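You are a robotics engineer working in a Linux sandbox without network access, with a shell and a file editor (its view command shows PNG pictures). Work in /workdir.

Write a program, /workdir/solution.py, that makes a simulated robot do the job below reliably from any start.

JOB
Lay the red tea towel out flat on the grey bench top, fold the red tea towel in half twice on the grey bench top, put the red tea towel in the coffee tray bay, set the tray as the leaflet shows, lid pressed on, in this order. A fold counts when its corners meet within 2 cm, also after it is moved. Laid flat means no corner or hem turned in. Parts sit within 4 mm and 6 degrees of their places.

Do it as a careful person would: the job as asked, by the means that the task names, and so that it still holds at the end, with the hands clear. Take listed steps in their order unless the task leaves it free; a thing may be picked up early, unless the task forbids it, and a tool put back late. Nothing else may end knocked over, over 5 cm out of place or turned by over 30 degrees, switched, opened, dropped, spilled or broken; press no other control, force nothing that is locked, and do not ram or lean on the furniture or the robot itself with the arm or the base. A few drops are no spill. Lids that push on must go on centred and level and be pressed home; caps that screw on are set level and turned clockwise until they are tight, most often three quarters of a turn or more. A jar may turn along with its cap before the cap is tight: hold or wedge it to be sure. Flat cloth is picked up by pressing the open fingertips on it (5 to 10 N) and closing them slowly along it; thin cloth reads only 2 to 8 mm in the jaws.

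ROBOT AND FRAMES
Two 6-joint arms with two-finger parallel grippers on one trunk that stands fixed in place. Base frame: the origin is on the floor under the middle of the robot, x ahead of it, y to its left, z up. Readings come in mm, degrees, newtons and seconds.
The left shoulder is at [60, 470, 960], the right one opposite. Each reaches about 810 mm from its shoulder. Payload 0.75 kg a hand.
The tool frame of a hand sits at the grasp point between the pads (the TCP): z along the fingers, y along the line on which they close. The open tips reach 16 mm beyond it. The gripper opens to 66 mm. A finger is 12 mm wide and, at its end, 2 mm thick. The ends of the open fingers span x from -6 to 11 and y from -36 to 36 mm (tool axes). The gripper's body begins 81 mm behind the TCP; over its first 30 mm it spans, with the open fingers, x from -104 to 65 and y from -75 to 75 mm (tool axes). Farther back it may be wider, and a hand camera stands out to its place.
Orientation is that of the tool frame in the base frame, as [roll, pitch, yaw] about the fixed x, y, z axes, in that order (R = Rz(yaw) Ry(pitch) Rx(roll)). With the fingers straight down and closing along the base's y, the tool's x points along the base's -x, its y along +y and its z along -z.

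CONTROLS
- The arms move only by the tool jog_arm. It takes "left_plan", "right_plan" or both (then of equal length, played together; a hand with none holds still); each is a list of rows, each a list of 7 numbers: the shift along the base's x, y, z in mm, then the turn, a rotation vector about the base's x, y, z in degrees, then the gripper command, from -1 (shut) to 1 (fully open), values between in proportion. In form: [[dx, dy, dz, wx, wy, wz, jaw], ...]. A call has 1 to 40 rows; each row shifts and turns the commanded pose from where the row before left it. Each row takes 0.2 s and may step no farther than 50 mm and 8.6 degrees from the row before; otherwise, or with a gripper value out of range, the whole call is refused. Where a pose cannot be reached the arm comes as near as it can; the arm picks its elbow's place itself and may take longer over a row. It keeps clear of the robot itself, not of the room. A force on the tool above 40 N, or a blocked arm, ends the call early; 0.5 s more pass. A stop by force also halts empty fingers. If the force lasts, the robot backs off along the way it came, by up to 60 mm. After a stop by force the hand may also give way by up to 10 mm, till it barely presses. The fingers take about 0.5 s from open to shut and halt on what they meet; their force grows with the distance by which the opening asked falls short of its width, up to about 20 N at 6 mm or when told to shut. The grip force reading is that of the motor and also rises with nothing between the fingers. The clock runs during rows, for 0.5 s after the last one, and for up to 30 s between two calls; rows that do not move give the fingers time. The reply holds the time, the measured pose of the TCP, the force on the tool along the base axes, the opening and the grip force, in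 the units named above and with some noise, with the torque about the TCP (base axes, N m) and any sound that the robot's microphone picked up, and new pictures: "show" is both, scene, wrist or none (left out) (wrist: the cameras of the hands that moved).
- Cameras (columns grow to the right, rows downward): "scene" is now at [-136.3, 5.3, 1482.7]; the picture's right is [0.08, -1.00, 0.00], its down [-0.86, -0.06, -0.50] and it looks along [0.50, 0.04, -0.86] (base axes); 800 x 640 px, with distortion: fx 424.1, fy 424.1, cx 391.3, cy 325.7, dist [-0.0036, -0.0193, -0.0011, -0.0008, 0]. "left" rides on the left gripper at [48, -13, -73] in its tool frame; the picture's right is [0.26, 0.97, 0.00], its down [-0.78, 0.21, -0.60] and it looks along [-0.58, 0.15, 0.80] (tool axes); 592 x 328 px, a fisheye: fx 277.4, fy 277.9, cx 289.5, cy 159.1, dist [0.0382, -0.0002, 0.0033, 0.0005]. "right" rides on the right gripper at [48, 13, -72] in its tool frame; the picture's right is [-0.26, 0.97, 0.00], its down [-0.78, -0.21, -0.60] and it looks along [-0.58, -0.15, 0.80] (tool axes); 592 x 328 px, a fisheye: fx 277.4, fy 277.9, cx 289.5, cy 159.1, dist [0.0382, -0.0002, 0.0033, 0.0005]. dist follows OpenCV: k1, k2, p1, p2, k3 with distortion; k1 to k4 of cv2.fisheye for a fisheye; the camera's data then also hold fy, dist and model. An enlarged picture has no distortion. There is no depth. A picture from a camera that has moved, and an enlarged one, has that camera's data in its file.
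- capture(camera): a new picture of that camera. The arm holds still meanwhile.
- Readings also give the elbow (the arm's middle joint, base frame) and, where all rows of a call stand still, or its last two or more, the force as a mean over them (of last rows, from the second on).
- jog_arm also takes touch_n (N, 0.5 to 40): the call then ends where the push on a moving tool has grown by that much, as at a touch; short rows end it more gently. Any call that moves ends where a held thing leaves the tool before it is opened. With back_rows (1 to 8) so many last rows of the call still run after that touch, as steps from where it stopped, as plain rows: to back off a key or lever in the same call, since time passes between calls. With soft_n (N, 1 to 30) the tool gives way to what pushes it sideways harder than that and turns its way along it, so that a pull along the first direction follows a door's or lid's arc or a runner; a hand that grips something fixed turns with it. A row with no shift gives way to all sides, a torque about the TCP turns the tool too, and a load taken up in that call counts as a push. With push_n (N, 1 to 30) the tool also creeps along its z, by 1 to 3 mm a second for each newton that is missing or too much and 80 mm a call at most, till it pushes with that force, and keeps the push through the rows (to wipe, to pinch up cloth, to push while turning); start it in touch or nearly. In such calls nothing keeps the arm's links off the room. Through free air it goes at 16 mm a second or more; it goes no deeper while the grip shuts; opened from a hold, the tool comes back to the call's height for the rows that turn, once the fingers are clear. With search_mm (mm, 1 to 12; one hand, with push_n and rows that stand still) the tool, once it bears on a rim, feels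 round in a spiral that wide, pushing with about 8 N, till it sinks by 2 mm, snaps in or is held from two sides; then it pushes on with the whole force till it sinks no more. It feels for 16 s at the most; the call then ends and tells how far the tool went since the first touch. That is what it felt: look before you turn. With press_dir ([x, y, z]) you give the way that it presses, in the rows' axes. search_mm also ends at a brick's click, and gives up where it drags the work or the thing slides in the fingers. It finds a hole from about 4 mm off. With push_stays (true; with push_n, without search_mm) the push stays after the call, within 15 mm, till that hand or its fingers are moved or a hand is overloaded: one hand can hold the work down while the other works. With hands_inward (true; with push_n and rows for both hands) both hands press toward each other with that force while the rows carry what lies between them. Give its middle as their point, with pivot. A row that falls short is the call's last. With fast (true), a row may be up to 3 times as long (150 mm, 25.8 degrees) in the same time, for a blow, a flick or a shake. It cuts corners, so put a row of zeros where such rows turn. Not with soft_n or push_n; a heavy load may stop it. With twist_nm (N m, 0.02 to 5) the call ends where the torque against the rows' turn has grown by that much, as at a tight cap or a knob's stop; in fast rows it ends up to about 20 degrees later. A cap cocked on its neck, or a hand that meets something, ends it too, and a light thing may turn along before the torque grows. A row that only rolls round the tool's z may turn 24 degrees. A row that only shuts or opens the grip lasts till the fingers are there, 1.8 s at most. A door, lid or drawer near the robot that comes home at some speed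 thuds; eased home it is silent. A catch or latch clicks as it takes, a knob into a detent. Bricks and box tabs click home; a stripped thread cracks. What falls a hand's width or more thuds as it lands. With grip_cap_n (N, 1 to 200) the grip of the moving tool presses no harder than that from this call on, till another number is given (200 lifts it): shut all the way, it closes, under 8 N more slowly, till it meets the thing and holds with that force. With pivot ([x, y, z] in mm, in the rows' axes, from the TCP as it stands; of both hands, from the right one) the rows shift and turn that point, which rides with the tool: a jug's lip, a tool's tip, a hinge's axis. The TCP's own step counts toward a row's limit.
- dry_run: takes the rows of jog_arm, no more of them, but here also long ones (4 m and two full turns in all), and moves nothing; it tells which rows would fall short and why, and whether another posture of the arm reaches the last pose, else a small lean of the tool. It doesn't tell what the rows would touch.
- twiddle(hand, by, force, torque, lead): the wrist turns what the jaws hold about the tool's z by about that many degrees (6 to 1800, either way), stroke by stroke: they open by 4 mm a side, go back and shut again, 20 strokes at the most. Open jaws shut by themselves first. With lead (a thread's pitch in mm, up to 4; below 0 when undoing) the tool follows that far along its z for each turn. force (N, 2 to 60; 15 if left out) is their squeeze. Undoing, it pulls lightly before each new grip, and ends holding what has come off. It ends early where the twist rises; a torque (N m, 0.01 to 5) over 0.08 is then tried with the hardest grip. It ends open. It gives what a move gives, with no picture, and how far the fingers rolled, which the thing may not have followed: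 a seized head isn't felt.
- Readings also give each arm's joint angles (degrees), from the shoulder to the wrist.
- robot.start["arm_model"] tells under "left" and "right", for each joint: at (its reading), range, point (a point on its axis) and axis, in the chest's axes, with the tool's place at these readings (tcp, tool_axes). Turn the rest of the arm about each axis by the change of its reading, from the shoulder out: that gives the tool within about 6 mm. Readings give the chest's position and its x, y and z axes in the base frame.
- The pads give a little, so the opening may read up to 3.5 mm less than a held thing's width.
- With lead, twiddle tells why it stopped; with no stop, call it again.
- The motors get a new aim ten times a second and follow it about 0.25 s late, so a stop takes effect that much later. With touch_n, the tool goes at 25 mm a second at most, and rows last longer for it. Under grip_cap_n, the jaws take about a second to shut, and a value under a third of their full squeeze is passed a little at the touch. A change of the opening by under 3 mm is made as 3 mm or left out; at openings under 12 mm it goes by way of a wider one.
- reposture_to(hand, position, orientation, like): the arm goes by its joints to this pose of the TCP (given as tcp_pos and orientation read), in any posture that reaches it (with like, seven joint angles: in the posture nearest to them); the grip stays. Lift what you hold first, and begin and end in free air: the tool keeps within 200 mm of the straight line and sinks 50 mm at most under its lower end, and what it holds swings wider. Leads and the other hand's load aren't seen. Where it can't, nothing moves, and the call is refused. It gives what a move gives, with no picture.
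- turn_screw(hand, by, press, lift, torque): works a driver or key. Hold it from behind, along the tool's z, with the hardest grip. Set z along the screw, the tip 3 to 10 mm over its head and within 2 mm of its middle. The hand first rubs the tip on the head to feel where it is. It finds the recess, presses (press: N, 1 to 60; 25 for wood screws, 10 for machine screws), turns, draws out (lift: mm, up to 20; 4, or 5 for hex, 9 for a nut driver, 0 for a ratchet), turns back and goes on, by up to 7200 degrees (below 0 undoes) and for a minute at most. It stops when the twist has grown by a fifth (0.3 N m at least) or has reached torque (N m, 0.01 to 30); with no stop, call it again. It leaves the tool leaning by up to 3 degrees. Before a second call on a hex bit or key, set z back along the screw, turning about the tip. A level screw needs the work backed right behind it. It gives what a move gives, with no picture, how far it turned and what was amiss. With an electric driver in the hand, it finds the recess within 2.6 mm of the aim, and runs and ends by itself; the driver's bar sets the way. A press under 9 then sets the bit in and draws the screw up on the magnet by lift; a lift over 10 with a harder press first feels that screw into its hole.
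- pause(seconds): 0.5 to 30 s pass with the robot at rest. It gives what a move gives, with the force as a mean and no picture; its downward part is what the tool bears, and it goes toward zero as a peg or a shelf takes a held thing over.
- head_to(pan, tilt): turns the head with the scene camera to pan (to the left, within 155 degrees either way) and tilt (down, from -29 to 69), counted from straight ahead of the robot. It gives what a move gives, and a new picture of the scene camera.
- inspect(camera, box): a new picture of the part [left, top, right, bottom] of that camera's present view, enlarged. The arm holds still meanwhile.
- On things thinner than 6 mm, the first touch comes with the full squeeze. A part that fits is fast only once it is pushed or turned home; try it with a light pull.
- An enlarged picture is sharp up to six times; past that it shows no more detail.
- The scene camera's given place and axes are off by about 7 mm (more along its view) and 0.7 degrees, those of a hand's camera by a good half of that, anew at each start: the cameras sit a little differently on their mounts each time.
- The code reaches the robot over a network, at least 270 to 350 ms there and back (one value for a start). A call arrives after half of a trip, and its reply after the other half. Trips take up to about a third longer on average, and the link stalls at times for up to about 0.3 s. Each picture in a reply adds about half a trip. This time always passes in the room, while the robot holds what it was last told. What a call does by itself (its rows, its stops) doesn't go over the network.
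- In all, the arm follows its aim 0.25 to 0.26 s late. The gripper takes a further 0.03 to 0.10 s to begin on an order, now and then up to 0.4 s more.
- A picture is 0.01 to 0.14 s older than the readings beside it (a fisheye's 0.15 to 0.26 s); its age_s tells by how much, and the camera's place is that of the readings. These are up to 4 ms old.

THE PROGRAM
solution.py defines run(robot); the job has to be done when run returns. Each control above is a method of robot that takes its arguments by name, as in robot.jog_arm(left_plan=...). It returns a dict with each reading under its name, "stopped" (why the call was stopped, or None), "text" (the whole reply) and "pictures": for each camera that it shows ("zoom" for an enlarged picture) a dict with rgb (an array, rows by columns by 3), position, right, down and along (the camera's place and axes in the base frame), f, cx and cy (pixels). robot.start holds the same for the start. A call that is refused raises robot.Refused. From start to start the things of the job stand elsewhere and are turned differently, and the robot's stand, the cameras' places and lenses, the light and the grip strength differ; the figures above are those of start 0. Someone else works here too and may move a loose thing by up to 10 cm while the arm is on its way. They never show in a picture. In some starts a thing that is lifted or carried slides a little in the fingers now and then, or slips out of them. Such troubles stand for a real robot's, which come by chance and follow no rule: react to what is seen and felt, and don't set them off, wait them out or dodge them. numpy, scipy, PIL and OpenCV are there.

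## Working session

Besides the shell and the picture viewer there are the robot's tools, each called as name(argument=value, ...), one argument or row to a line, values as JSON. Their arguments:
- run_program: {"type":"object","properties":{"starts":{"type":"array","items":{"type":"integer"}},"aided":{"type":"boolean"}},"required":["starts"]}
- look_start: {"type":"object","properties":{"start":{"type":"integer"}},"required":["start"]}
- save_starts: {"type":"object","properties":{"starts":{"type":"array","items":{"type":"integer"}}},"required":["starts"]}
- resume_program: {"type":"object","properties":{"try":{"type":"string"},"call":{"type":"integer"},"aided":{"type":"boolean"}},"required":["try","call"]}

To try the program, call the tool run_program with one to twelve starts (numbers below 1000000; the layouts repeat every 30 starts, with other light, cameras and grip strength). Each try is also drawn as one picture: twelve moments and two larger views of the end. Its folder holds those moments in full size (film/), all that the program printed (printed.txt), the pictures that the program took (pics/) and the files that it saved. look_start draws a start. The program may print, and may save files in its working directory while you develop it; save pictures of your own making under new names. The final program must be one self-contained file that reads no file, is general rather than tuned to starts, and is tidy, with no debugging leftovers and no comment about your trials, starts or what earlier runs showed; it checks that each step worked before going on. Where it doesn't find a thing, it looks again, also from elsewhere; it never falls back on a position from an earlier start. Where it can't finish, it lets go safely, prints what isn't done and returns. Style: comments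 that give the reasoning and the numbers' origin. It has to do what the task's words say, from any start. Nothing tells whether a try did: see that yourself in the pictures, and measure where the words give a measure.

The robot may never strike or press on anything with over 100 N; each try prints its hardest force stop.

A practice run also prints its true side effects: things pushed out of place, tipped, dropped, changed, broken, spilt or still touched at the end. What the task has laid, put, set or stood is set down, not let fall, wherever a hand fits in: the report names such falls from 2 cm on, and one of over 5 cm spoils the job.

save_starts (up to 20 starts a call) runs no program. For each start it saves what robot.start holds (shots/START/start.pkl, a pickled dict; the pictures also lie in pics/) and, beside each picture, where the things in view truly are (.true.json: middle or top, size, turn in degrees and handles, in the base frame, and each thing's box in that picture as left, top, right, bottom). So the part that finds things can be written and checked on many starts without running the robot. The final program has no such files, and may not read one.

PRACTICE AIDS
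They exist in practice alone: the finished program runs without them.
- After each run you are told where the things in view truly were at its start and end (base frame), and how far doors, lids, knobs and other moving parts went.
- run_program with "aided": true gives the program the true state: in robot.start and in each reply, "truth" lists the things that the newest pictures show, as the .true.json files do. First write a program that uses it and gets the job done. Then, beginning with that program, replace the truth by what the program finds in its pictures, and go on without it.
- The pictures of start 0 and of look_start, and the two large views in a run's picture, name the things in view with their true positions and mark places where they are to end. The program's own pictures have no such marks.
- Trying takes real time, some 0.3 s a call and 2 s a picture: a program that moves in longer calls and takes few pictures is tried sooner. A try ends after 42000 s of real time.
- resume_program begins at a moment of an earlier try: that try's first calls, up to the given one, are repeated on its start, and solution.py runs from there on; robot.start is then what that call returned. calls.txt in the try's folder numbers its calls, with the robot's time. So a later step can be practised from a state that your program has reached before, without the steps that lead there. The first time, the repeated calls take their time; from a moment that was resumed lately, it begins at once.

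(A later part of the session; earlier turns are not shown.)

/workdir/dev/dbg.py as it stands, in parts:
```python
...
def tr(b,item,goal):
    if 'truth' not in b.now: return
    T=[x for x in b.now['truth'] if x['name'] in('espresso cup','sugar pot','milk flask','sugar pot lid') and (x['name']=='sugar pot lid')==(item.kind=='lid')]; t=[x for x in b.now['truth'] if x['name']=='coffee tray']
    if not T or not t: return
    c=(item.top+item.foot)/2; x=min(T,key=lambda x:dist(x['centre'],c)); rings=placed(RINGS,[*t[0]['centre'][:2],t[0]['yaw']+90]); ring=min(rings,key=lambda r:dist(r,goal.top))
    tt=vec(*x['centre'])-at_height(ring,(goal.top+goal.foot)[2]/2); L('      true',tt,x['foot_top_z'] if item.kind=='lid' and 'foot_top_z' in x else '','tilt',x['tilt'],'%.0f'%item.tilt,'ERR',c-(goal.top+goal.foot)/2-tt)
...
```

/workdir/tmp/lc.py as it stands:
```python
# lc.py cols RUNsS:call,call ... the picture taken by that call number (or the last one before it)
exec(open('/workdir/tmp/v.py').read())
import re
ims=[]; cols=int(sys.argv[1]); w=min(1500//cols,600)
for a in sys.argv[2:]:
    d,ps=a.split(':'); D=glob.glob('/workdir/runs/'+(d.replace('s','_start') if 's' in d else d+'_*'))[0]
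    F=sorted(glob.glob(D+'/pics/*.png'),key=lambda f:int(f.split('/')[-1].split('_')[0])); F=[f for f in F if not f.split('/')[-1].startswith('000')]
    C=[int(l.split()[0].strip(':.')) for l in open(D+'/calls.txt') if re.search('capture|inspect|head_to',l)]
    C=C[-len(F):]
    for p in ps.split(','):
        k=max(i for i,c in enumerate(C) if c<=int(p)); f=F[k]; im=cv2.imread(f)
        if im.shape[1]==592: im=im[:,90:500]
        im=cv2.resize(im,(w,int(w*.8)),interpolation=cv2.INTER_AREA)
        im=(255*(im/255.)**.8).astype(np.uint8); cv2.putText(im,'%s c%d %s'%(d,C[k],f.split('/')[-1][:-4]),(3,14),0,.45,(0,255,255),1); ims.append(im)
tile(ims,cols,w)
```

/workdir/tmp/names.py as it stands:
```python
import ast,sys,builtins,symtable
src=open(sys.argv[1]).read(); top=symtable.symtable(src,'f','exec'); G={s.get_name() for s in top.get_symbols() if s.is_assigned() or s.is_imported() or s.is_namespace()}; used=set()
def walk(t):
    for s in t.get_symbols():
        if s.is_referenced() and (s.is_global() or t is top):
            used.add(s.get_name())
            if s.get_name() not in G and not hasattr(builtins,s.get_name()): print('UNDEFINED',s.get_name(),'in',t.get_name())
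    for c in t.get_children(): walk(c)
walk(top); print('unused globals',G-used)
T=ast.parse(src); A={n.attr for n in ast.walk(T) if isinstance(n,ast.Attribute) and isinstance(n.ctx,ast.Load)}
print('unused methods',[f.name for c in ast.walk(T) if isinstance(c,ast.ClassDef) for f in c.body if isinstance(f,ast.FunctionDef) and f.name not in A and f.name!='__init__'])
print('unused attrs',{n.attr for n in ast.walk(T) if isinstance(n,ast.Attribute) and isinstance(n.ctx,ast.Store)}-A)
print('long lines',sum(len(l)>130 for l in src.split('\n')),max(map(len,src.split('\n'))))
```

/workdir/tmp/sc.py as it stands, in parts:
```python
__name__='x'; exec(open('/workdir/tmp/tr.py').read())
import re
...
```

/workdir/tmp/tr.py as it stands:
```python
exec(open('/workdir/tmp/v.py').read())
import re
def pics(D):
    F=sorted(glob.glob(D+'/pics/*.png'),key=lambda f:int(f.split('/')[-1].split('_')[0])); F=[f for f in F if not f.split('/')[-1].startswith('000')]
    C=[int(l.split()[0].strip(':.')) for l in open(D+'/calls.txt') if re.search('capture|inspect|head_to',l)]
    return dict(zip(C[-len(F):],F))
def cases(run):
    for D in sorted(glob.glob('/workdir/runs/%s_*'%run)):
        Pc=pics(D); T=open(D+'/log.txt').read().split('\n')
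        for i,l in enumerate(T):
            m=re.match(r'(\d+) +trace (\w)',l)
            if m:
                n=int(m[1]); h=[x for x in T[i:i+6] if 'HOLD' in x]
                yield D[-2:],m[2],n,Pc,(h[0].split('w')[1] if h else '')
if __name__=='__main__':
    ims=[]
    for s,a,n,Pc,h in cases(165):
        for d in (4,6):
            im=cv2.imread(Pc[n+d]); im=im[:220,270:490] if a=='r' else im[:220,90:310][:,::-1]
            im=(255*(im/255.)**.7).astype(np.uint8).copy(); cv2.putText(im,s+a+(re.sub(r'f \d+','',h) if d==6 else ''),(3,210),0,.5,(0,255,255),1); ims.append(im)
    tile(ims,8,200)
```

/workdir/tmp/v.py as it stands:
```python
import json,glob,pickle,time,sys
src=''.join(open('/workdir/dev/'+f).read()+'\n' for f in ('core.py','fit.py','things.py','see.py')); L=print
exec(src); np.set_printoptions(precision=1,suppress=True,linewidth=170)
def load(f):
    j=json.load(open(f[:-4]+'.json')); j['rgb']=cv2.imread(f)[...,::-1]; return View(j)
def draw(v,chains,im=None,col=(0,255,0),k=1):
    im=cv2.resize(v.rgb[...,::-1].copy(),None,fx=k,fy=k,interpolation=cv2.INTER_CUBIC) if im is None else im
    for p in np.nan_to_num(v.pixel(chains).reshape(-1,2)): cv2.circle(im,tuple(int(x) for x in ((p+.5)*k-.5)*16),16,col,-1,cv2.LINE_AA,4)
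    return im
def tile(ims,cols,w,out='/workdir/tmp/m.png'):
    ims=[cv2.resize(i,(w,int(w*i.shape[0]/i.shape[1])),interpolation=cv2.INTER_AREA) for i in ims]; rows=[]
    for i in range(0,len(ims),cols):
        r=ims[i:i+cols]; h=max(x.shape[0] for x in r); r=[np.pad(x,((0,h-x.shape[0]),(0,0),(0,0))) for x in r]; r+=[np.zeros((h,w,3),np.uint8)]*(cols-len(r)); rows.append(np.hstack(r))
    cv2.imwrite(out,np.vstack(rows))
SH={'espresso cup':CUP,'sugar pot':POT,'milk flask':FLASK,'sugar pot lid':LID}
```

View /workdir/tmp/m.png

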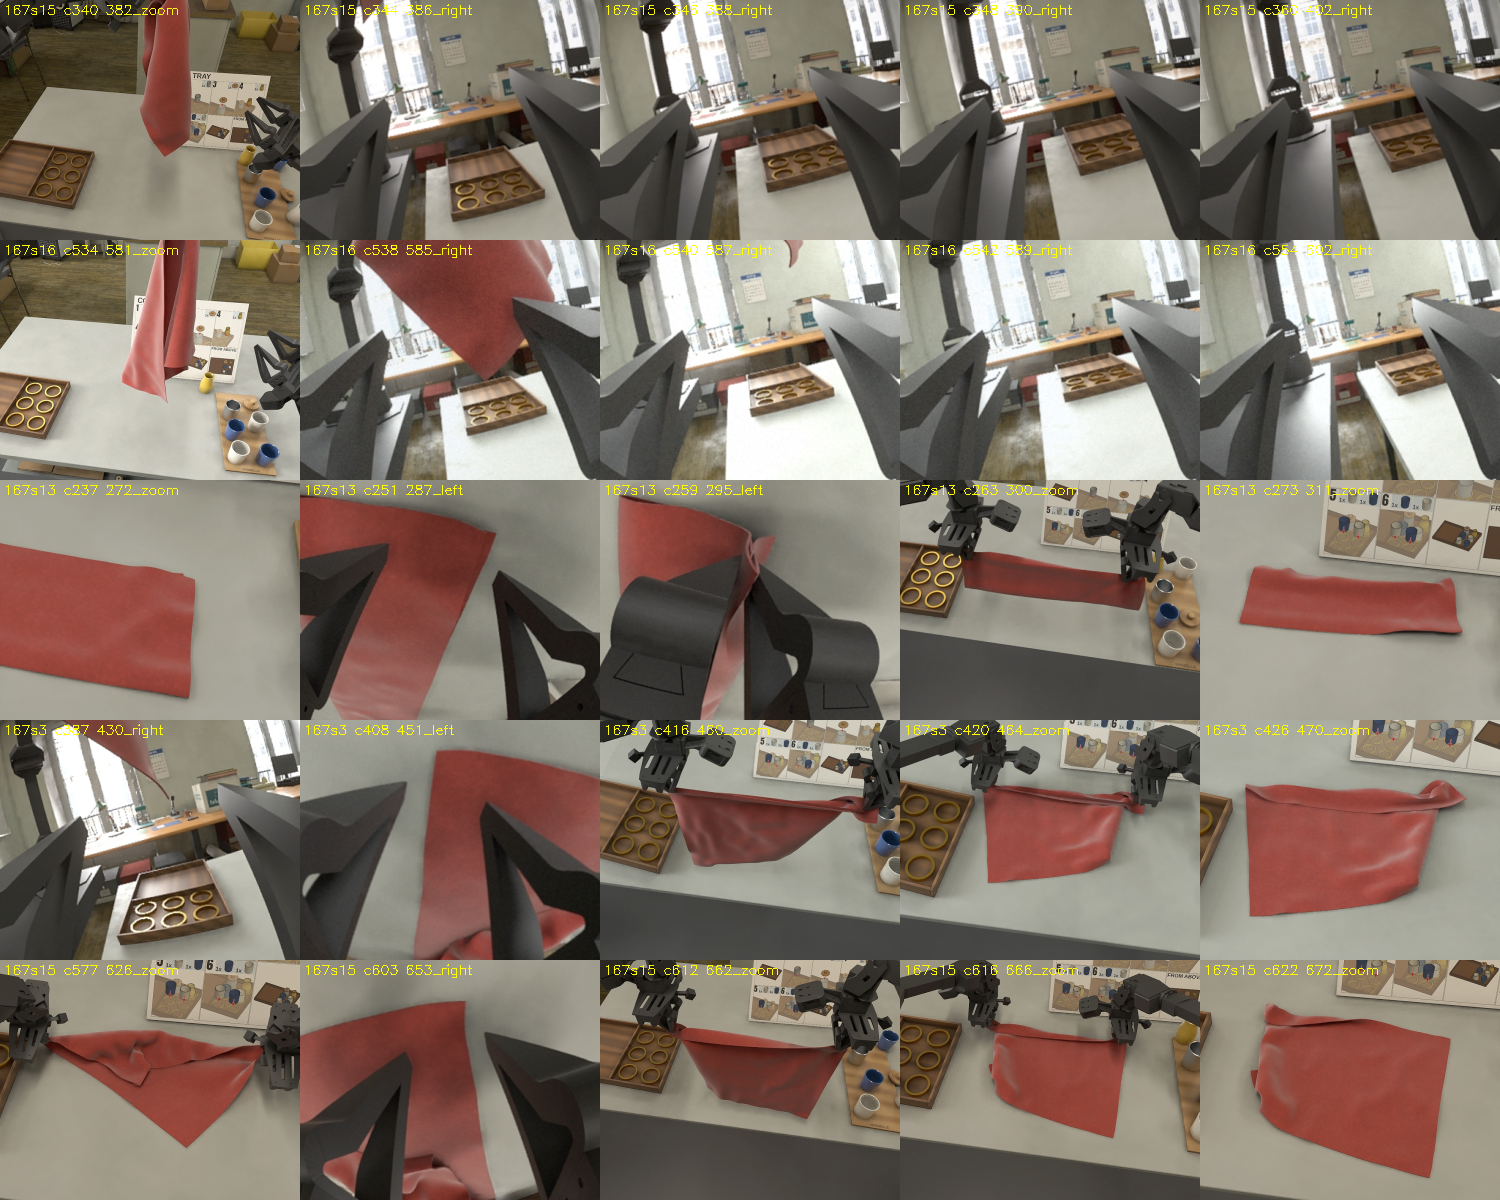

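```bash
cd /workdir && cat > tmp/fl.py <<'E'
__name__='x'; exec(open('/workdir/tmp/tr.py').read())
ims=[]
for D in sorted(glob.glob('/workdir/runs/%s_*'%sys.argv[1])):
    Pc=pics(D); T=open(D+'/log.txt').read()
    for m in re.finditer(r'(\d+) SHEET ([^\n]*)\n +sides short \[([^\]]*)\] blunt \[([^\]]*)\].*area ([\d.]+)',T):
        f=max(*map(float,m[3].split()),*[1.25*float(x) for x in m[4].split()],350*(1-float(m[5])))
        if f<float(sys.argv[2]):
            im=cv2.imread(Pc[int(m[1])]); cv2.putText(im,'%s %.0f %s'%(D[-7:],f,m[2].split('top')[-1]),(3,36),0,1.3,(0,255,255),3); ims.append(im)
tile(ims,6,300)
E
python3 tmp/fl.py 167 15
```

```text
(no output)
```

View /workdir/tmp/m.png

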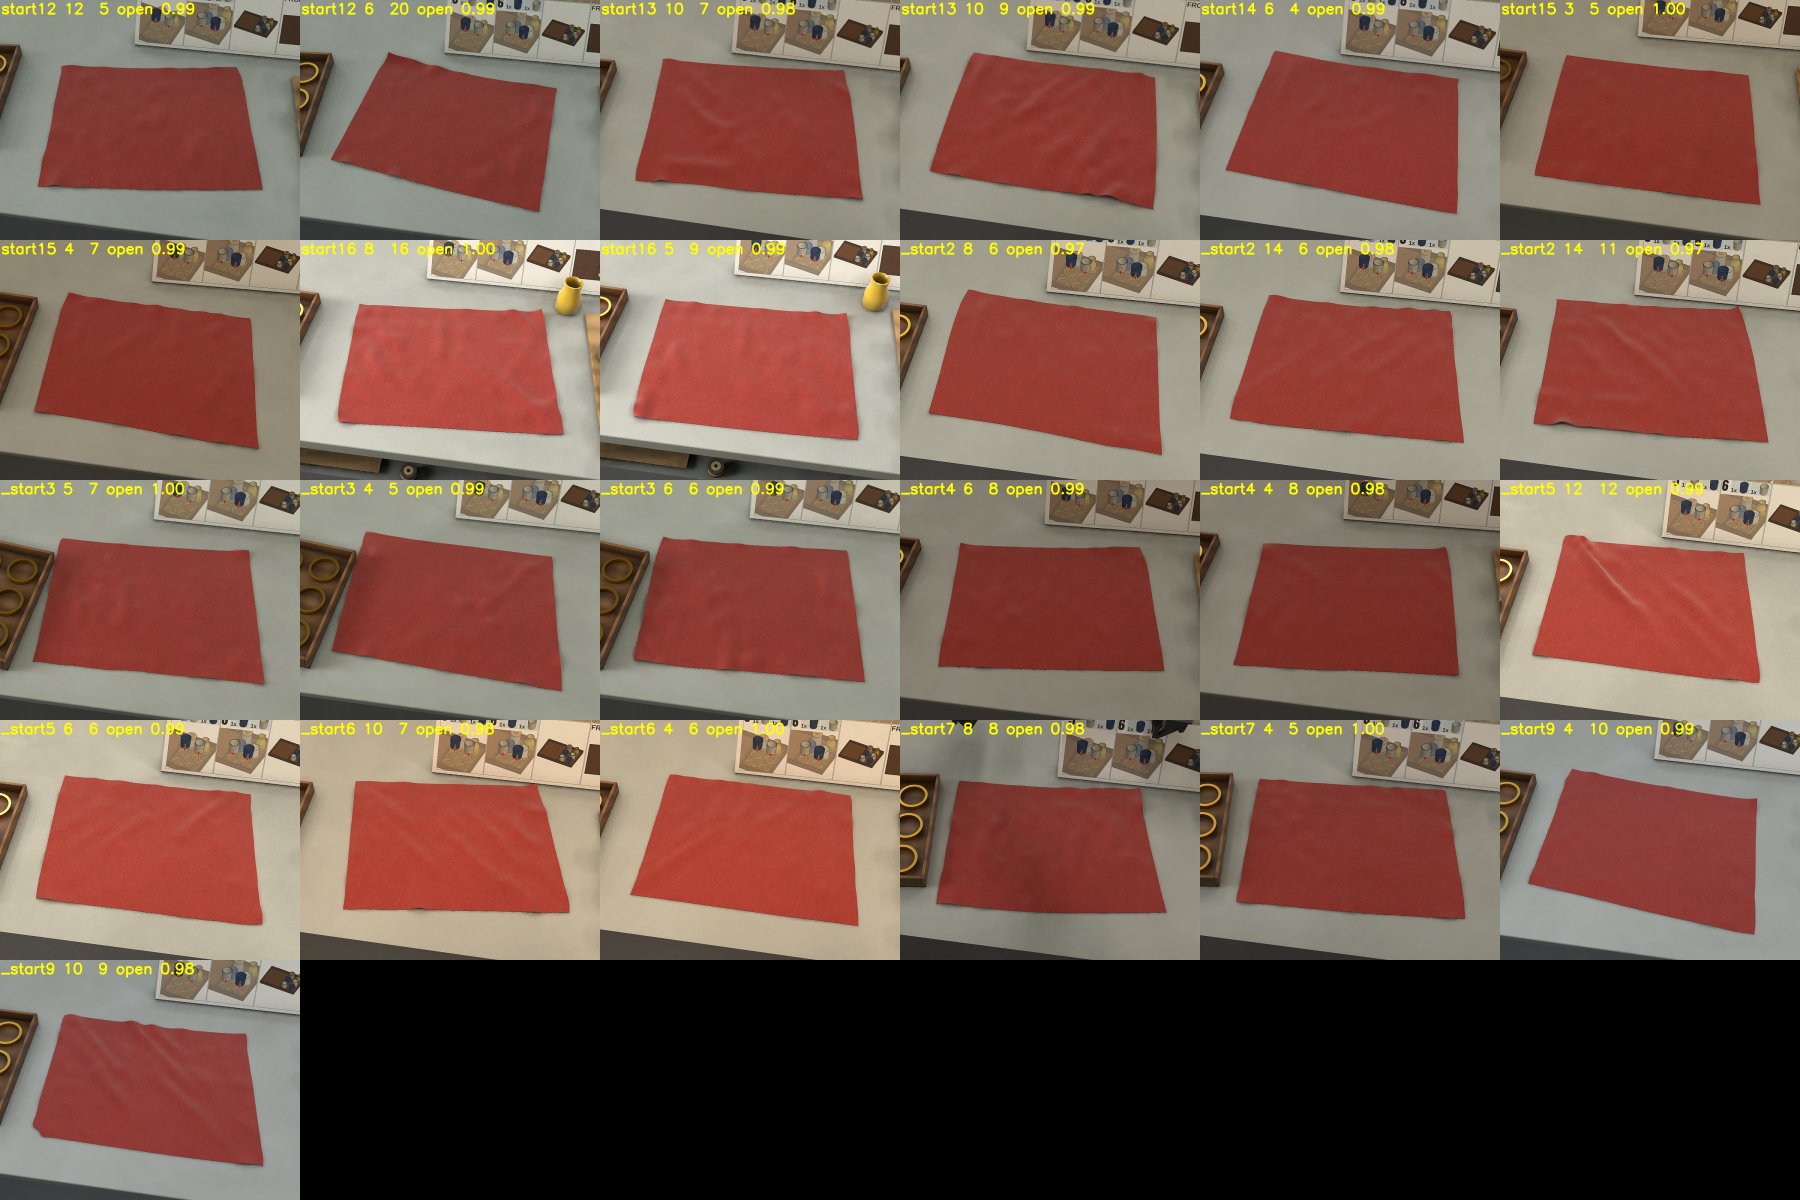

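```bash
cd /workdir && grep -A1 SHEET runs/167_start9/log.txt runs/167_start5/log.txt | cut -c1-170; python3 tmp/lc.py 3 167s9:$(grep SHEET runs/167_start9/log.txt | tail -1 | cut -d' ' -f1) 167s5:$(grep SHEET runs/167_start5/log.txt | sed -n 2p | cut -d' ' -f1) 167s14:341; grep -A14 "^300 *CHECK" runs/167_start14/log.txt | cut -c1-150;  grep -A7 "HELD 3" runs/167_start14/log.txt | cut -c1-150; grep "=====\|down\|STOP\|tray 0\|true \[" runs/167_start14/log.txt | grep -v "torque grew" | cut -c1-70 | tail -62 | awk '{printf "%s | ", $0} /=====/{print ""}' | sed -E 's/ +/ /g; s/ERR[^|]*//g' | cut -c1-700
```

```text
runs/167_start9/log.txt:143 SHEET t=269 325,208,1 286,-181,1 580,-202,10 616,185,2 top 10 open 0.99
runs/167_start9/log.txt-   sides short [-2.6 -1.7  4.4 -7.1] blunt [2.2 3.4 3.2 1.7] ang [90. 89. 95. 83.] area 0.996 4
--
runs/167_start9/log.txt:658 SHEET t=1158 601,-179,1 571,160,9 290,188,6 315,-205,3 top 23 open 0.92
runs/167_start9/log.txt-   sides short [-4.1 32.8 -3.2  7.7] blunt [ 4.8  1.5 10.4  6.8] ang [91. 92. 90. 47.] area 0.922 4
--
runs/167_start9/log.txt:748 SHEET t=1328 300,-195,1 317,184,1 594,201,1 595,-180,3 top 9 open 0.98
runs/167_start9/log.txt-   sides short [-6.9  5.9  6.7  0.1] blunt [8.4 1.5 7.5 2.2] ang [112.  90.  81.  84.] area 0.994 5
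--
runs/167_start5/log.txt:136 SHEET t=299 286,169,2 357,-221,3 606,-191,4 583,173,10 top 20 open 0.88
runs/167_start5/log.txt-   sides short [-4.2 24.2 -5.6 43.3] blunt [1.3 1.8 3.4 0. ] ang [89. 92. 89. 26.] area 0.892 4
--
runs/167_start5/log.txt:244 SHEET t=508 598,202,1 600,-180,2 303,-193,1 302,202,1 top 12 open 0.99
runs/167_start5/log.txt-   sides short [-5.6  6.1 -9.6 -3.1] blunt [0.5 4.1 9.2 2.9] ang [91. 86. 78. 91.] area 0.992 4
--
runs/167_start5/log.txt:587 SHEET t=1172 582,-195,1 582,197,2 287,190,1 291,-197,1 top 6 open 0.99
runs/167_start5/log.txt-   sides short [ 1.6  0.7  1.7 -0.5] blunt [2.  4.8 0.9 1.5] ang [97. 87. 94. 90.] area 1.000 4
300    CHECK 15 true 17 (13 16 z5) 1,0 0,14 3,0
   tray 0.72 [407.6 547.   -1.1]
   tray seen [407.6 547.   -1.1]
   piece [473.4 177.3] -62  199 x 160 fill 0.960
313 SHOVED UV (-12 11 6) (0 0 1) (-4 3 3) (-0 17 6) top 17 MAX 18
   sight 0.41 [12.8 10.7  0.6] [ 1.  -1.5 -0.6]
   STOP 321 stopped in row 17 (left hand): the torque grew by the amount asked; the commanded pose is now the me
     l shift [-16.9  -2.2] level 2.7 z 742
     HOLD l a12 d29 w 4.0 f 9
327 HELD 3
328    UV (-12 11 6) (0 0 1) (-3 3 3) (2 16 6) top 41 MAX 17
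331   in UV (-14 15 12) (0 0 7) (-5 3 9) (-4 19 12) top 48 MAX 21
   tray 0.73 [407.8 546.9  -1.1]
   tray seen [407.8 546.9  -1.1]
   piece [412.3 631. ] -5  196 x 163 fill 0.939
327 HELD 3
328    UV (-12 11 6) (0 0 1) (-3 3 3) (2 16 6) top 41 MAX 17
331   in UV (-14 15 12) (0 0 7) (-5 3 9) (-4 19 12) top 48 MAX 21
   tray 0.73 [407.8 546.9  -1.1]
   tray seen [407.8 546.9  -1.1]
   piece [412.3 631. ] -5  196 x 163 fill 0.939
340 BAY UV (-15 14 12) (0 0 7) (-5 3 9) (-5 18 12) top 32 MAX 21
340 BAYED t=696 474,554,12 488,539,7 483,542,9 484,557,12 top 32 open 0.27 GAP 6.0 10.0 21.0 bay [-103.  -85.] [99. 80.]
 tray 0.72 [407.8 546.8 -1.1] | tray 0.72 [407.6 547. -1.1] | tray 0.73 [407.8 546.9 -1.1] | tray 0.73 [406.9 194. 0.1] | tray 0.75 [405.7 17.5 -1. ] | tray 0.73 [408.9 12.9 -0.9] | 367 sugar pot ===== t=750 wh0.76 su0.66 wh0.59 bl0.58 bl0.58 li0.50 mi | 
 true [ 0.6 -1. 25.5] tilt 0 1 | 402 down 1.8 26:2.3 24:2.9 19:1.2 17:1.7 16:1.7 16:1.3 14:1.9 14:2.1 | tray 0.72 [408.9 13.1 -0.9] | 408 lid ===== t=826 wh0.77 bl0.58 wh0.58 bl0.57 mi0.49 li0.45 | 
 true [-1.4 0. 20.8] [820.0, 851.0] tilt 2 1 | 435 down 2.7 22:2.3 21:2.8 16:2.4 11:0.9 10:2.0 8:0.7 5:0.8 4:1.9 4: | STOP 455 stopped in row 6 (right hand): the force on the tool passe | tray 0.72 [408.9 13.1 -0.9] | 460 milk flask ===== t=916 wh0.76 bl0.59 bl0.58 wh0.57 mi0.49 li0.35 | 
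 true [-0.4 2. 26. ] tilt 1 1 | 487 down 2.1 28:1.4 24:1.9 20:1.2 16:1.1 11:1.9 10:0.9 8:0.4 3:0.8 2 | tray 0.69 [409. 13.1 -0.9] | 493 milk flask ===== t=978 wh0.75 bl0.59 wh0.58 bl0.57 mi0.56 li0.37 | 
 true [-3.4 -1. 21. ] tilt 1 1 | 521 down 10.3 22:3.5 18:1.8 15:2.0 13:1.3 13:1.6 13:1.8 13:0.5 11:0. | true [-0.4 1. 29. ] tilt 3 4 | 538 down 3.2 28:1.7 27:3.1 23:2.3 19:0.9 12:3.2 12:1.0 11:2.4 9:1.8 | tray 0.69 [409. 13.2 -0.9] | 544 milk flask ===== t=1068 wh0.76 bl0.60 wh0.58 bl0.57 mi0.54 li0.37 | 
 true [ 3. 2.3 29. ] tilt 0 1 | 570 down -1.6 26:1.3 24:3.1 20:2.1 18:2.4 14:1.5 13:0.6 6:2.4 5:1.3 | tray 0.68 [406.7 12.9 -1.4] | 576 milk flask ===== t=1130 wh0.71 wh0.60 bl0.58 bl0.58 mi0.55 li0.40 | 
 true [ 2. 3.3 29. ] tilt 1 1 | 604 down -0.4 27:2.3 23:3.4 21:2.9 15:1.1 12:1.6 11:0.8 8:0.6 5:0.7 | tray 0.69 [405.9 12.8 -1.6] | 610 blue cup ===== t=1194 wh0.72 bl0.60 bl0.59 wh0.59 li0.37 | 
 true [-1. -0. 26.5] tilt 1 0 | 639 down 1.4 28:0.3 23:1.0 19:1.0 16:1.9 14:1.4 14:1.6 15:1.3 14:0.8 | tray 0.65 [406. 12.9 -1.6] | 645 white cup ===== t=1262 wh0.71 bl0.59 wh0.58 li0.39 su0.32 | 
 true [-0.7 1. 25.5] tilt 0 1 | 671 down 1.2 27:0.6 23:0.2 18:0.1 14:0.5 10:0.4 6:0.4 3:0.8 1:0.2 | tray 0.61 [406. 12.9 -1.6] | 677 white cup ===== t=1323 bl0.59 wh0.59 li0.41 su0.31 | 
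 true [-0.6 -0.4 24.5] tilt 1 1 | 703 down 0.2 25:1.5 22:1.6 16:2.1 16:1.1 13:1.1 9:0.6 4:0.8 0:0.4 0: | tray 0.57 [406. 13. -1.6] | 709 blue cup ===== t=1391 bl0.61 li0.41 su0.36 | 
 true [-2.3 -0.4 26.5] tilt 0 1 | 736 down -0.3 27:1.2 22:1.7 19:0.7 15:0.8 10:0.3 5:0.8 3:1.3 -0:1.0 | tray 0.52 [406. 13. -1.6] | 
```

```bash
cd /workdir && cat bp.sh final.sh tl.sh && cat tmp/ed1.py | head -40 && wc -l dev/*.py
```

```text
cd /workdir; echo "PARAMS=dict($2)" > dev/params.py; ./b.sh dev/core.py dev/fit.py dev/things.py dev/see.py dev/cloth.py dev/spread.py dev/fold.py dev/crock.py dev/dbg.py dev/sites.py dev/params.py dev/$1.py dev/wrap.py
#!/bin/bash
# builds the final file without debug lines -> $1
cd /workdir; python3 - "$1" <<'P'
import sys
parts=[open('dev/%s.py'%n).read() for n in 'head core fit things see cloth spread fold crock main'.split()]
s=parts[0]+'\n\n\n'.join('\n'.join(l for l in p.split('\n') if not l.rstrip().endswith('#D')).strip('\n') for p in parts[1:])+'\n'
open(sys.argv[1],'w').write(s)
P
python3 -m py_compile $1 && wc $1; python3 tmp/names.py $1
#!/bin/bash
# tl.sh run [grep]: towel logs
for d in /workdir/runs/$1_*; do echo "#### ${d##*/}"; grep -v "torque grew\|^scene\|\^\^\|File \"solution.py\", line [0-9]*, in run\|try: _run" $d/log.txt | grep -E "${2:-.}" | sed -E 's/ +/ /g' | cut -c1-${W:-170}; done
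import re
def sub(f,a,b,n=1):
    s=open('/workdir/dev/'+f).read(); assert s.count(a)>=1,(f,a); assert n!=1 or s.count(a)==1,(f,a,s.count(a)); open('/workdir/dev/'+f,'w').write(s.replace(a,b))
def block(f,start,end,new):
    s=open('/workdir/dev/'+f).read(); i=s.index(start); j=s.index(end,i+1) if end else len(s); open('/workdir/dev/'+f,'w').write(s[:i]+new+s[j:])
   282 dev/cloth.py
   228 dev/cloth_136.py
   236 dev/cloth_163.py
   229 dev/cloth_164.py
   259 dev/cloth_165.py
   384 dev/core.py
   336 dev/crock.py
    96 dev/dbg.py
     6 dev/e.py
     7 dev/e1.py
     8 dev/e10.py
    18 dev/e11.py
     4 dev/e12.py
    25 dev/e13.py
    33 dev/e14.py
    12 dev/e15.py
    27 dev/e16.py
    30 dev/e17.py
    15 dev/e18.py
     9 dev/e2.py
    12 dev/e3.py
     9 dev/e4.py
     4 dev/e5.py
    11 dev/e6.py
     9 dev/e7.py
    22 dev/e8.py
     9 dev/e9.py
    13 dev/e_play.py
    10 dev/e_x.py
   150 dev/fit.py
   259 dev/fold.py
   204 dev/fold_136.py
   205 dev/fold_163.py
   205 dev/fold_165.py
   204 dev/fold_flip.py
   182 dev/fold_margin.py
   203 dev/fold_tent.py
     5 dev/head.py
   155 dev/lay.py
   163 dev/lib0.py
    21 dev/m1.py
    27 dev/m2.py
    16 dev/m3.py
    22 dev/m4.py
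    62 dev/main.py
     1 dev/params.py
    86 dev/pinch.py
   305 dev/see.py
     1 dev/sites.py
   285 dev/spread.py
   215 dev/spread_164.py
   236 dev/spread_165.py
   114 dev/things.py
   169 dev/towel.py
   150 dev/towel_old.py
    46 dev/vis.py
     7 dev/wrap.py
  6041 total
```

```bash
cd /workdir && cat dev/fold.py
```

```text
# ---------------------------------------------------------------------------
# Folding
# ---------------------------------------------------------------------------

# The corners have to meet within 20 mm. The first fold's error carries over into the second, and the pictures show
# up to 3 mm less than there is on the bench. In the bay, seen at more of a slant, they show rather more.
STRIP_GAP, PACKET_GAP, BAY_GAP = 14, 17, 21


def far_corners(bot, hems, guess, ahead, width):
    """For each hand the corner on which it is to lay its own, and the heading of that end."""
    end, ahead = find_end(bot.zoom(at_height(guess - 50 * toward(ahead), BENCH), 150 + width / 2.5), guess, ahead, width)
    v = toward(ahead + 90)
    return {arm: Hem(end + arm.side * width / 2 * v, -arm.side * v, -toward(ahead), hem.along - 1, 24)
            for arm, hem in hems.items()}, ahead


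def come_down(bot, pair, corners, ahead, lean, steps, reach=20):
    """Bring each hand toward its corner by steps of (mm short, height), aiming anew by its own camera between them."""
    Rs = {arm: pair.pose(arm, at_height(corner.corner, BENCH + 22), ahead, lean)[1] for arm, corner in corners.items()}
    for k, (short, height) in enumerate(steps):
        if k:
            for arm, corner in corners.items():
                corner.align(arm.look(), reach)
            L('   aim',*[c.shift[:2] for c in corners.values()]) #D
        bot.move({arm: [(at_height(corner.grasp - short * toward(ahead), BENCH + height) - Rs[arm] @ TIPS, Rs[arm])]
                  for arm, corner in corners.items()}, step=9)
        keep(*corners)


def roll_crease(bot, corners, mapped, ahead):
    """Edge each hand forward until its end of the crease has rolled to the middle of the cloth.

    A hand holds more or less of the cloth, by 2 cm. The crease tells how much, since it moves on in jumps of 21 mm,
    and for a hold of the usual depth the last jump comes 37 mm short of the corner."""
    u, moving = toward(ahead), list(corners)
    middle = at_height(sum(corner.corner for corner in mapped.values()) / 2 - WIDTH / 2 * u, BENCH)
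    o='' #D
    while moving:
        view = bot.zoom(middle, 270)
        for arm in list(moving):
            short = (corners[arm].grasp - arm.tips) @ u
            o+=' %s%.0f:%d'%(arm.name[0],short,mapped[arm].to_crease(view)) #D
            if mapped[arm].to_crease(view) < WIDTH / 2 + 7 or short < 26:
                corners[arm].depth += min(short - 37, 32)
                moving.remove(arm)
        if moving and bot.rows({arm: [[*(2 * u), 0, 0, 0, arm.jaw]] * 3 for arm in moving})["stopped"]:
            raise Undone("the fold was hindered")
    L(_n[0],'  roll',o) #D


def let_down(bot, ahead):
    stroke_off(bot, 30, toward(ahead), [(14, 6), (34, 12), (40, 60)])


def first_fold(bot, site, sheet):
    """Turn the near long hem over onto the far one. Lifting it also draws the far one within reach."""
    pair, hems = take_near_hem(bot, site, sheet)
    L(_n[0],'HELD 1') #D
    foot = vec(max(285, site.edge + 25), site.middle, BENCH)
    pair.go(*[(foot + vec(x, 0, z), 0, lean) for x, z, lean in ((5, 85, -10), (0, 130, -21), (18, 117, -28))], step=12)
    corners, ahead = far_corners(bot, hems, foot + 195 * AHEAD, 0, LENGTH)
    mapped = {arm: copy.copy(corner) for arm, corner in corners.items()}
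    end = sum(corner.grasp for corner in corners.values()) / 2
    pair.go((at_height(end - 130 * toward(ahead), BENCH + 98), ahead, -35), step=12)
    come_down(bot, pair, corners, ahead, -35, [(102, 75), (80, 60)], 35)
    roll_crease(bot, corners, mapped, ahead)
    come_down(bot, pair, corners, ahead, -35, [(19, 60), (10, 42), (2, 25)])
    v=bot.zoom(at_height(foot+130*AHEAD,740),270); L('   lowB',*[m.to_crease(v) for m in mapped.values()]) #D
    let_down(bot, ahead)
    strip = Piece(site.towel(), ahead + 90)
    L('   beyond',*['%.0f'%((strip.corner(a.side,-1)-m.corner)@toward(ahead)) for a,m in mapped.items()]); pf(bot,'FOLD1'); uv(bot,strip.ahead,'  ') #D
    return strip


def end_grip(arm, ahead):
    """The hands lean apart, both with the camera on the left, to fit side by side at the strip's end."""
    return leaning(down(ahead + 90), -arm.side * toward(ahead + 90), 20 if arm.side > 0 else 28)


def strip_place(bot, site):
    """The near end and the heading with most room for the strip, which has to point between leaflet and tray."""
    leaflet = placed(line((0, -210, 0), (0, 210, 0), 3).reshape(-1, 3), site.leaflet)
    tray = placed(line((-128, -185, 0), (128, -185, 0), 3).reshape(-1, 3), site.tray)

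    def room(place):
        near, ahead = vec(*place[:2], 0), place[2]
        left, right = near + WIDTH / 4 * toward(ahead + 90), near - WIDTH / 4 * toward(ahead + 90)
        local = abs((np.vstack([leaflet, tray]) - near - LENGTH / 2 * toward(ahead)) @ about_z(ahead))[:, :2] - (LENGTH / 2, WIDTH / 4)
        gaps = (np.where(local.max(1) > 0, np.hypot(*local.clip(0).T), local.max(1)).min(), left[0] - site.edge, right[0] - 330,
                right[1] - (site.home[1] - 90), 590 - dist(left, bot.left.shoulder), 620 - dist(right, bot.right.shoulder))
        return min(*gaps, 35) - 0.25 * abs(ahead - 38) - 0.05 * dist(near, (345, 0))
    best = max(lattice(range(320, 421, 10), range(-70, 141, 10), range(25, 56, 5)), key=room)
    return vec(*best[:2], 0), best[2]


def slew(bot, site, strip):
    """Turn the strip on the bench until one end points at the robot, where both hands reach it."""
    near, ahead = strip_place(bot, site)
    middle, half = near + LENGTH / 2 * toward(ahead), LENGTH / 2 - 40
    drag(bot, {arm: [strip.middle + t * (middle - strip.middle)    # drawn apart a little, so that it stays smooth
                     + arm.side * (half + 3 * (t > 0)) * toward(strip.ahead + t * (ahead - strip.ahead)) for t in np.linspace(0, 1, 10)]
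               for arm in (bot.left, bot.right)})
    return Piece(site.towel(), ahead)


def holds_two(arm):
    """Unloaded, one layer reads up to 2.3 mm in the jaws and two from 2.7 on. The pads give 0.013 mm for each newton."""
    return holding(arm) and arm.width + 0.013 * arm.bot.now[arm.name + "_grasp_force"] > 2.5


def scoop(arm, hem, R, entry):
    """Take a corner of two layers by its faces: a finger goes under where the hem is raised, and runs along it."""
    R = leaning(R, hem.inward, 45)

    def at(along, depth, z):
        return at_height(hem.corner + along * hem.leg + depth * hem.inward, z) - lower_finger(R), R
    for deeper in (0, 4):
        arm.move(*travel(arm, *at(20, -25, BENCH + 35)), width=FULL_WIDTH, step=45)
        arm.calibrate()
        hem.align(arm.look(), 32)
        arm.go(*at(20, -20, BENCH + 15), width=SCOOP_WIDTH, step=12)
        arm.rows(still(arm, 8), **pressing(3))
        floor = lower_tip(arm)[2]
        hem.align(arm.look(), 20, lambda p: floor)
        arm.move(at(25, -25, floor + 25), at(entry - 4, -20, floor + 25), at(entry - 2, -10, floor + 2), step=8)
        arm.go(*at(entry, 21 + deeper, floor + 2), step=6, **pressing(2))
        # The corner creeps some 10 mm toward the finger as it rides up on it.
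        arm.move(at(entry - 10, 23 + deeper, floor + 5), at(27 + deeper, 19 + deeper, floor + 4), step=5)
        hem.along = 16 + np.clip(riding_corner(arm), 0, 16)     # the leaning hand lays it down 16 mm farther out
        shut_on_lower(arm)
        L(_n[0],'   scoop a%.0f w %.1f f %.0f'%(hem.along,arm.width,arm.bot.now['right_grasp_force'])) #D
        if holds_two(arm):
            return True
        arm.grip(SCOOP_WIDTH)
        arm.go(arm.p - 45 * arm.R[:, 2], step=12)
    return False


def take_strip_end(bot, site, strip):
    """The left hand pinches up the closed corner of the strip's near end, and the right one scoops up the open one."""
    left, right = arms = bot.left, bot.right
    for depth in (28, 32):
        hems = {arm: Hem(corner.point, -arm.side * strip.v, strip.u, 14, depth) for arm, corner in zip(arms, strip.spread.quad(strip.ahead))}
        hems[left].rise = 25
        pinch(bot, {left: hems[left]}, {left: end_grip(left, strip.ahead)}, thick=2)
        if scoop(right, hems[right], end_grip(right, strip.ahead), strip.width - 50):
            hems[left].along = 11   # a pinch draws the closed edge toward the fingers
            return hems
        left.go(left.p - 10 * UP, step=8)
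        stroke_off(bot, 30, -strip.u, [(30, 3), (36, 50)])
        strip = Piece(site.towel(), strip.ahead)
        pf(bot,'AGAIN') #D
        if strip.gap(bot, [-1], LENGTH) > STRIP_GAP + 4:
            break
    raise Undone("both layers of the strip's end could not be taken")


def second_fold(bot, site, strip):
    """Turn the strip's near end over onto its far one. Lifting it also draws the far one within reach."""
    left, right = arms = bot.left, bot.right
    hems, ahead, u = take_strip_end(bot, site, strip), strip.ahead, strip.u
    L(_n[0],'HELD 2') #D
    start = at_height((left.tips + right.tips) / 2, BENCH + 55)
    pair = Pair(bot, (left.tips - right.tips) @ strip.v + 4, {arm: end_grip(arm, 0) for arm in arms})
    bot.move({arm: arm.arc(*pair.pose(arm, start + arm.side * pair.span / 2 * strip.v, ahead, 0)) for arm in arms}, step=10, twist=5)
    held(right,hems[right]) #D
    # The crease is to lie as near as the head still sees it, and as far right as the hand keeps off the crockery.
    crease = vec(max(300, site.edge + 70), max(site.home[1] - 120, -125), BENCH)
    pair.go(*[(crease - back * u + up * UP, ahead, lean) for back, up, lean in ((15, 110, -7), (66, 175, -13), (30, 150, -18))], step=12)
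    corners, ahead = far_corners(bot, hems, crease + LENGTH / 2 * u, ahead, strip.width)
    end, u = sum(corner.grasp for corner in corners.values()) / 2, toward(ahead)
    pair.go(*[(at_height(end - short * u, BENCH + height), ahead, -22) for short, height in ((175, 135), (135, 95))], step=11)
    come_down(bot, pair, corners, ahead, -22, [(100, 70), (80, 60)], 35)
    # A double crease rolls on smoothly, and the corner lands as far ahead as the hand's advance and height came to.
    come_down(bot, pair, corners, ahead, -22, [(58, 58), (41, 55), (26, 40), (14, 25)])
    bot.zoom(at_height(end-100*u,750),190); uv(bot,ahead,'  ') #D
    whole = holds_two(right)
    let_down(bot, ahead)
    packet = Piece(site.towel(), ahead)
    uv(bot,packet.ahead,'FOLD2 t=%d'%bot.clock) #D
    if not whole:
        raise Undone("a layer slipped in the second fold")
    return packet


# ---------------------------------------------------------------------------
# Into the bay
# ---------------------------------------------------------------------------

def sight_bay(bot, site):
    """Hold the empty hand over the bay and find where it truly is there."""
    arm, bay = bot.left, placed(BAY, site.tray)
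    sight, R = Sight(arm), down(site.tray[2] + 90)
    arm.move(*travel(arm, at_height(bay + vec(30, 0, 0), 850), R), width=FULL_WIDTH, step=45)
    for _ in range(3):
        sight.look(placed(np.concatenate([TRAY_EDGES, TRAY_FOOT]), site.tray), bay)
        if sight.sure:
            return sight.offset
    return np.zeros(3)


def shove(bot, site, packet):
    """Draw the packet by its closed corner to the tray's side. It swings round as it goes, to trail that corner."""
    site.see_tray()
    start = packet.corner(-1, 1) + 35 * packet.u - 32 * packet.v
    goal = flat(placed(vec(70, -305, 0), site.tray))    # this leaves 7 cm for a finger between that corner and the wall
    goal[0] = min(goal[0], 505)     # as far as an upright pinch reaches
    bend = vec(start[0], 0.65 * start[1] + 0.35 * goal[1], 0)
    drag(bot, {bot.left: [*np.linspace(start, bend, 4)[:3], *np.linspace(bend, goal - vec(10, 50, 0), 6), goal]})
    return Piece(site.towel(), -65)


def tow_in(bot, site, packet):
    """Tow the packet over the rim by its closed corner. Hanging, it would fall open; trailing, its layers stay as they lie."""
    uv(bot,packet.ahead,'SHOVED') #D
    arm, bay, along = bot.left, placed(BAY, site.tray) - flat(sight_bay(bot, site)), site.tray[2]
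    hem = Hem(packet.corner(-1, 1), -packet.v, packet.u, 12, 29)
    pinch(bot, {arm: hem}, {arm: upright(arm, hem.spot, packet.u, side=packet.ahead + 90)}, thick=2.5, tries=5)
    L(_n[0],'HELD 3'); bot.call('capture',camera='scene'); uv(bot,packet.ahead,'  ') #D

    def over(x, y, z, spine):
        return reaching(arm, at_height(bay + about_z(along) @ vec(x, y, 0), BENCH + z), down(along + spine + 90))
    # The way runs along the far wall and then the left one, and the hand turns as the trailing packet does.
    x, y, _ = about_z(-along) @ (arm.tips - bay)
    arm.move(over(x, y + 30, 65, packet.ahead), over(85, -160, 65, -55), over(85, 0, 65, -53), step=14)
    arm.move(over(75, 52, 65, -49), over(40, 78, 65, -39), over(-30, 80, 55, -18), over(-60, 74, 42, -8), over(-82, 68, 32, 0), step=10)
    bot.zoom(bay,200); uv(bot,0,'  in') #D
    arm.go(*over(-79, 65, 24, 0), step=6)
    arm.grip(24)
    bot.call("pause", seconds=0.5)
    arm.go(arm.p + 60 * UP, step=10)
    park(bot, arm)


def centre_in_bay(bot, site):
    """Where the packet's open end still rests on a wall, slide it to the bay's middle. Returns the packet."""
    site.see_tray()
    bay, along = placed(BAY, site.tray), site.tray[2]
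    for last in (False, False, True):
        packet = Piece(Spread(bot.zoom(bay, 230), BENCH + 12), along)
        uv(bot,packet.ahead,'BAY'); pf(bot,'BAYED'); L('   ends',*[((packet.corner(1, side) - bay) @ about_z(along))[:2] for side in (1, -1)]) #D
        if all((abs((packet.corner(1, side) - bay) @ about_z(along))[:2] < BAY_HALF + 10 * last).all() for side in (1, -1)):
            return packet
        if last or dist(packet.middle, bay) > 70:
            raise Undone("the towel does not lie in the bay")
        drag(bot, {bot.left: np.linspace(packet.middle + 35 * packet.u, flat(bay) + 35 * toward(along), 10)})


def bring_tray_back(bot, site):
    """Each hand draws the tray as far as it reaches. It stops 12 mm short, for the finger between it and the board."""
    for _ in range(5):
        arm = bot.left if site.tray[1] > 230 else bot.right
        site.pull_tray(arm, -1, 185 if arm is bot.left else site.home[1] + 12)
        park(bot, arm)
        site.see_tray()
        if dist(site.tray, site.home) < 30:
            return
    raise Undone("the tray would not slide back")
```

```bash
cd /workdir && cat dev/main.py
```

```text
# ---------------------------------------------------------------------------
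# The job
# ---------------------------------------------------------------------------

# One round from heap to bay takes about 700 s. Cloth never falls the same way twice, so a fresh round is worth a try.
PATIENCE = 6000


def check(gap, limit, bot):
    """Once the time for fresh rounds is nearly spent, what is close to the limit has to do."""
    return gap <= limit + 4 * (bot.clock > PATIENCE - 1200)


def stow_towel(bot, site):
    """Lay the towel flat, fold it twice and put it in the bay. Whatever comes out wrong is taken up and begun again."""
    holder = askew = None
    for _ in range(40):
        if bot.clock > PATIENCE:
            break
        try:
            pair = unfold(bot, *askew) if askew else shake_out(bot, site, holder)
            L(_n[0],'UNFOLD' if askew else 'LONG HEM',bot.clock) #D
            strip = first_fold(bot, site, lay_flat(bot, site, pair))
            gap = strip.gap(bot, (1, -1), LENGTH)
            if not check(gap, STRIP_GAP, bot):
                askew = strip, gap
                continue
            packet = second_fold(bot, site, slew(bot, site, strip))
            if not check(packet.gap(bot, [1], LENGTH / 2), PACKET_GAP, bot):
                raise Undone("the corners do not meet")
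            tow_in(bot, site, shove(bot, site, packet))
            if not check(centre_in_bay(bot, site).gap(bot, [1], LENGTH / 2, BENCH + 12), BAY_GAP, bot):
                raise Undone("the fold came apart on the way")
            L(_n[0],'STOWED',bot.clock) #D
            return
        except (Undone, bot.robot.Refused, ValueError) as mishap:   # ValueError: a picture with nothing to measure in it
            print("Starting the towel again:", mishap)
            import traceback; L(_n[0],'UNDONE t=%d'%bot.clock,mishap,'' if isinstance(mishap,Undone) else traceback.format_exc()[-700:]) #D
            askew, holder = None, one_hand(bot)
    raise Undone("the towel would not come out right")


def release(bot):
    """Set down whatever a hand still holds, and take both hands clear."""
    for arm in (bot.left, bot.right):
        if holding(arm):
            arm.go(*reaching(arm, at_height(arm.tips, BENCH + 45), arm.R), step=12, touch_n=15)
        let_go(bot, arm)


def run(robot):
    bot = Bot(robot)
    steps = [("lay the towel flat, fold it twice and put it in the bay", stow_towel),
             ("put the tray back", bring_tray_back), ("set the tray", set_tray)]
    try:
        site = Site(bot)
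        while steps:
            steps[0][1](bot, site)
            steps.pop(0)
    except (Undone, robot.Refused) as mishap:
        print("Stopped: %s. Not done: %s." % (mishap, "; ".join(name for name, _ in steps)))
        release(bot)
```

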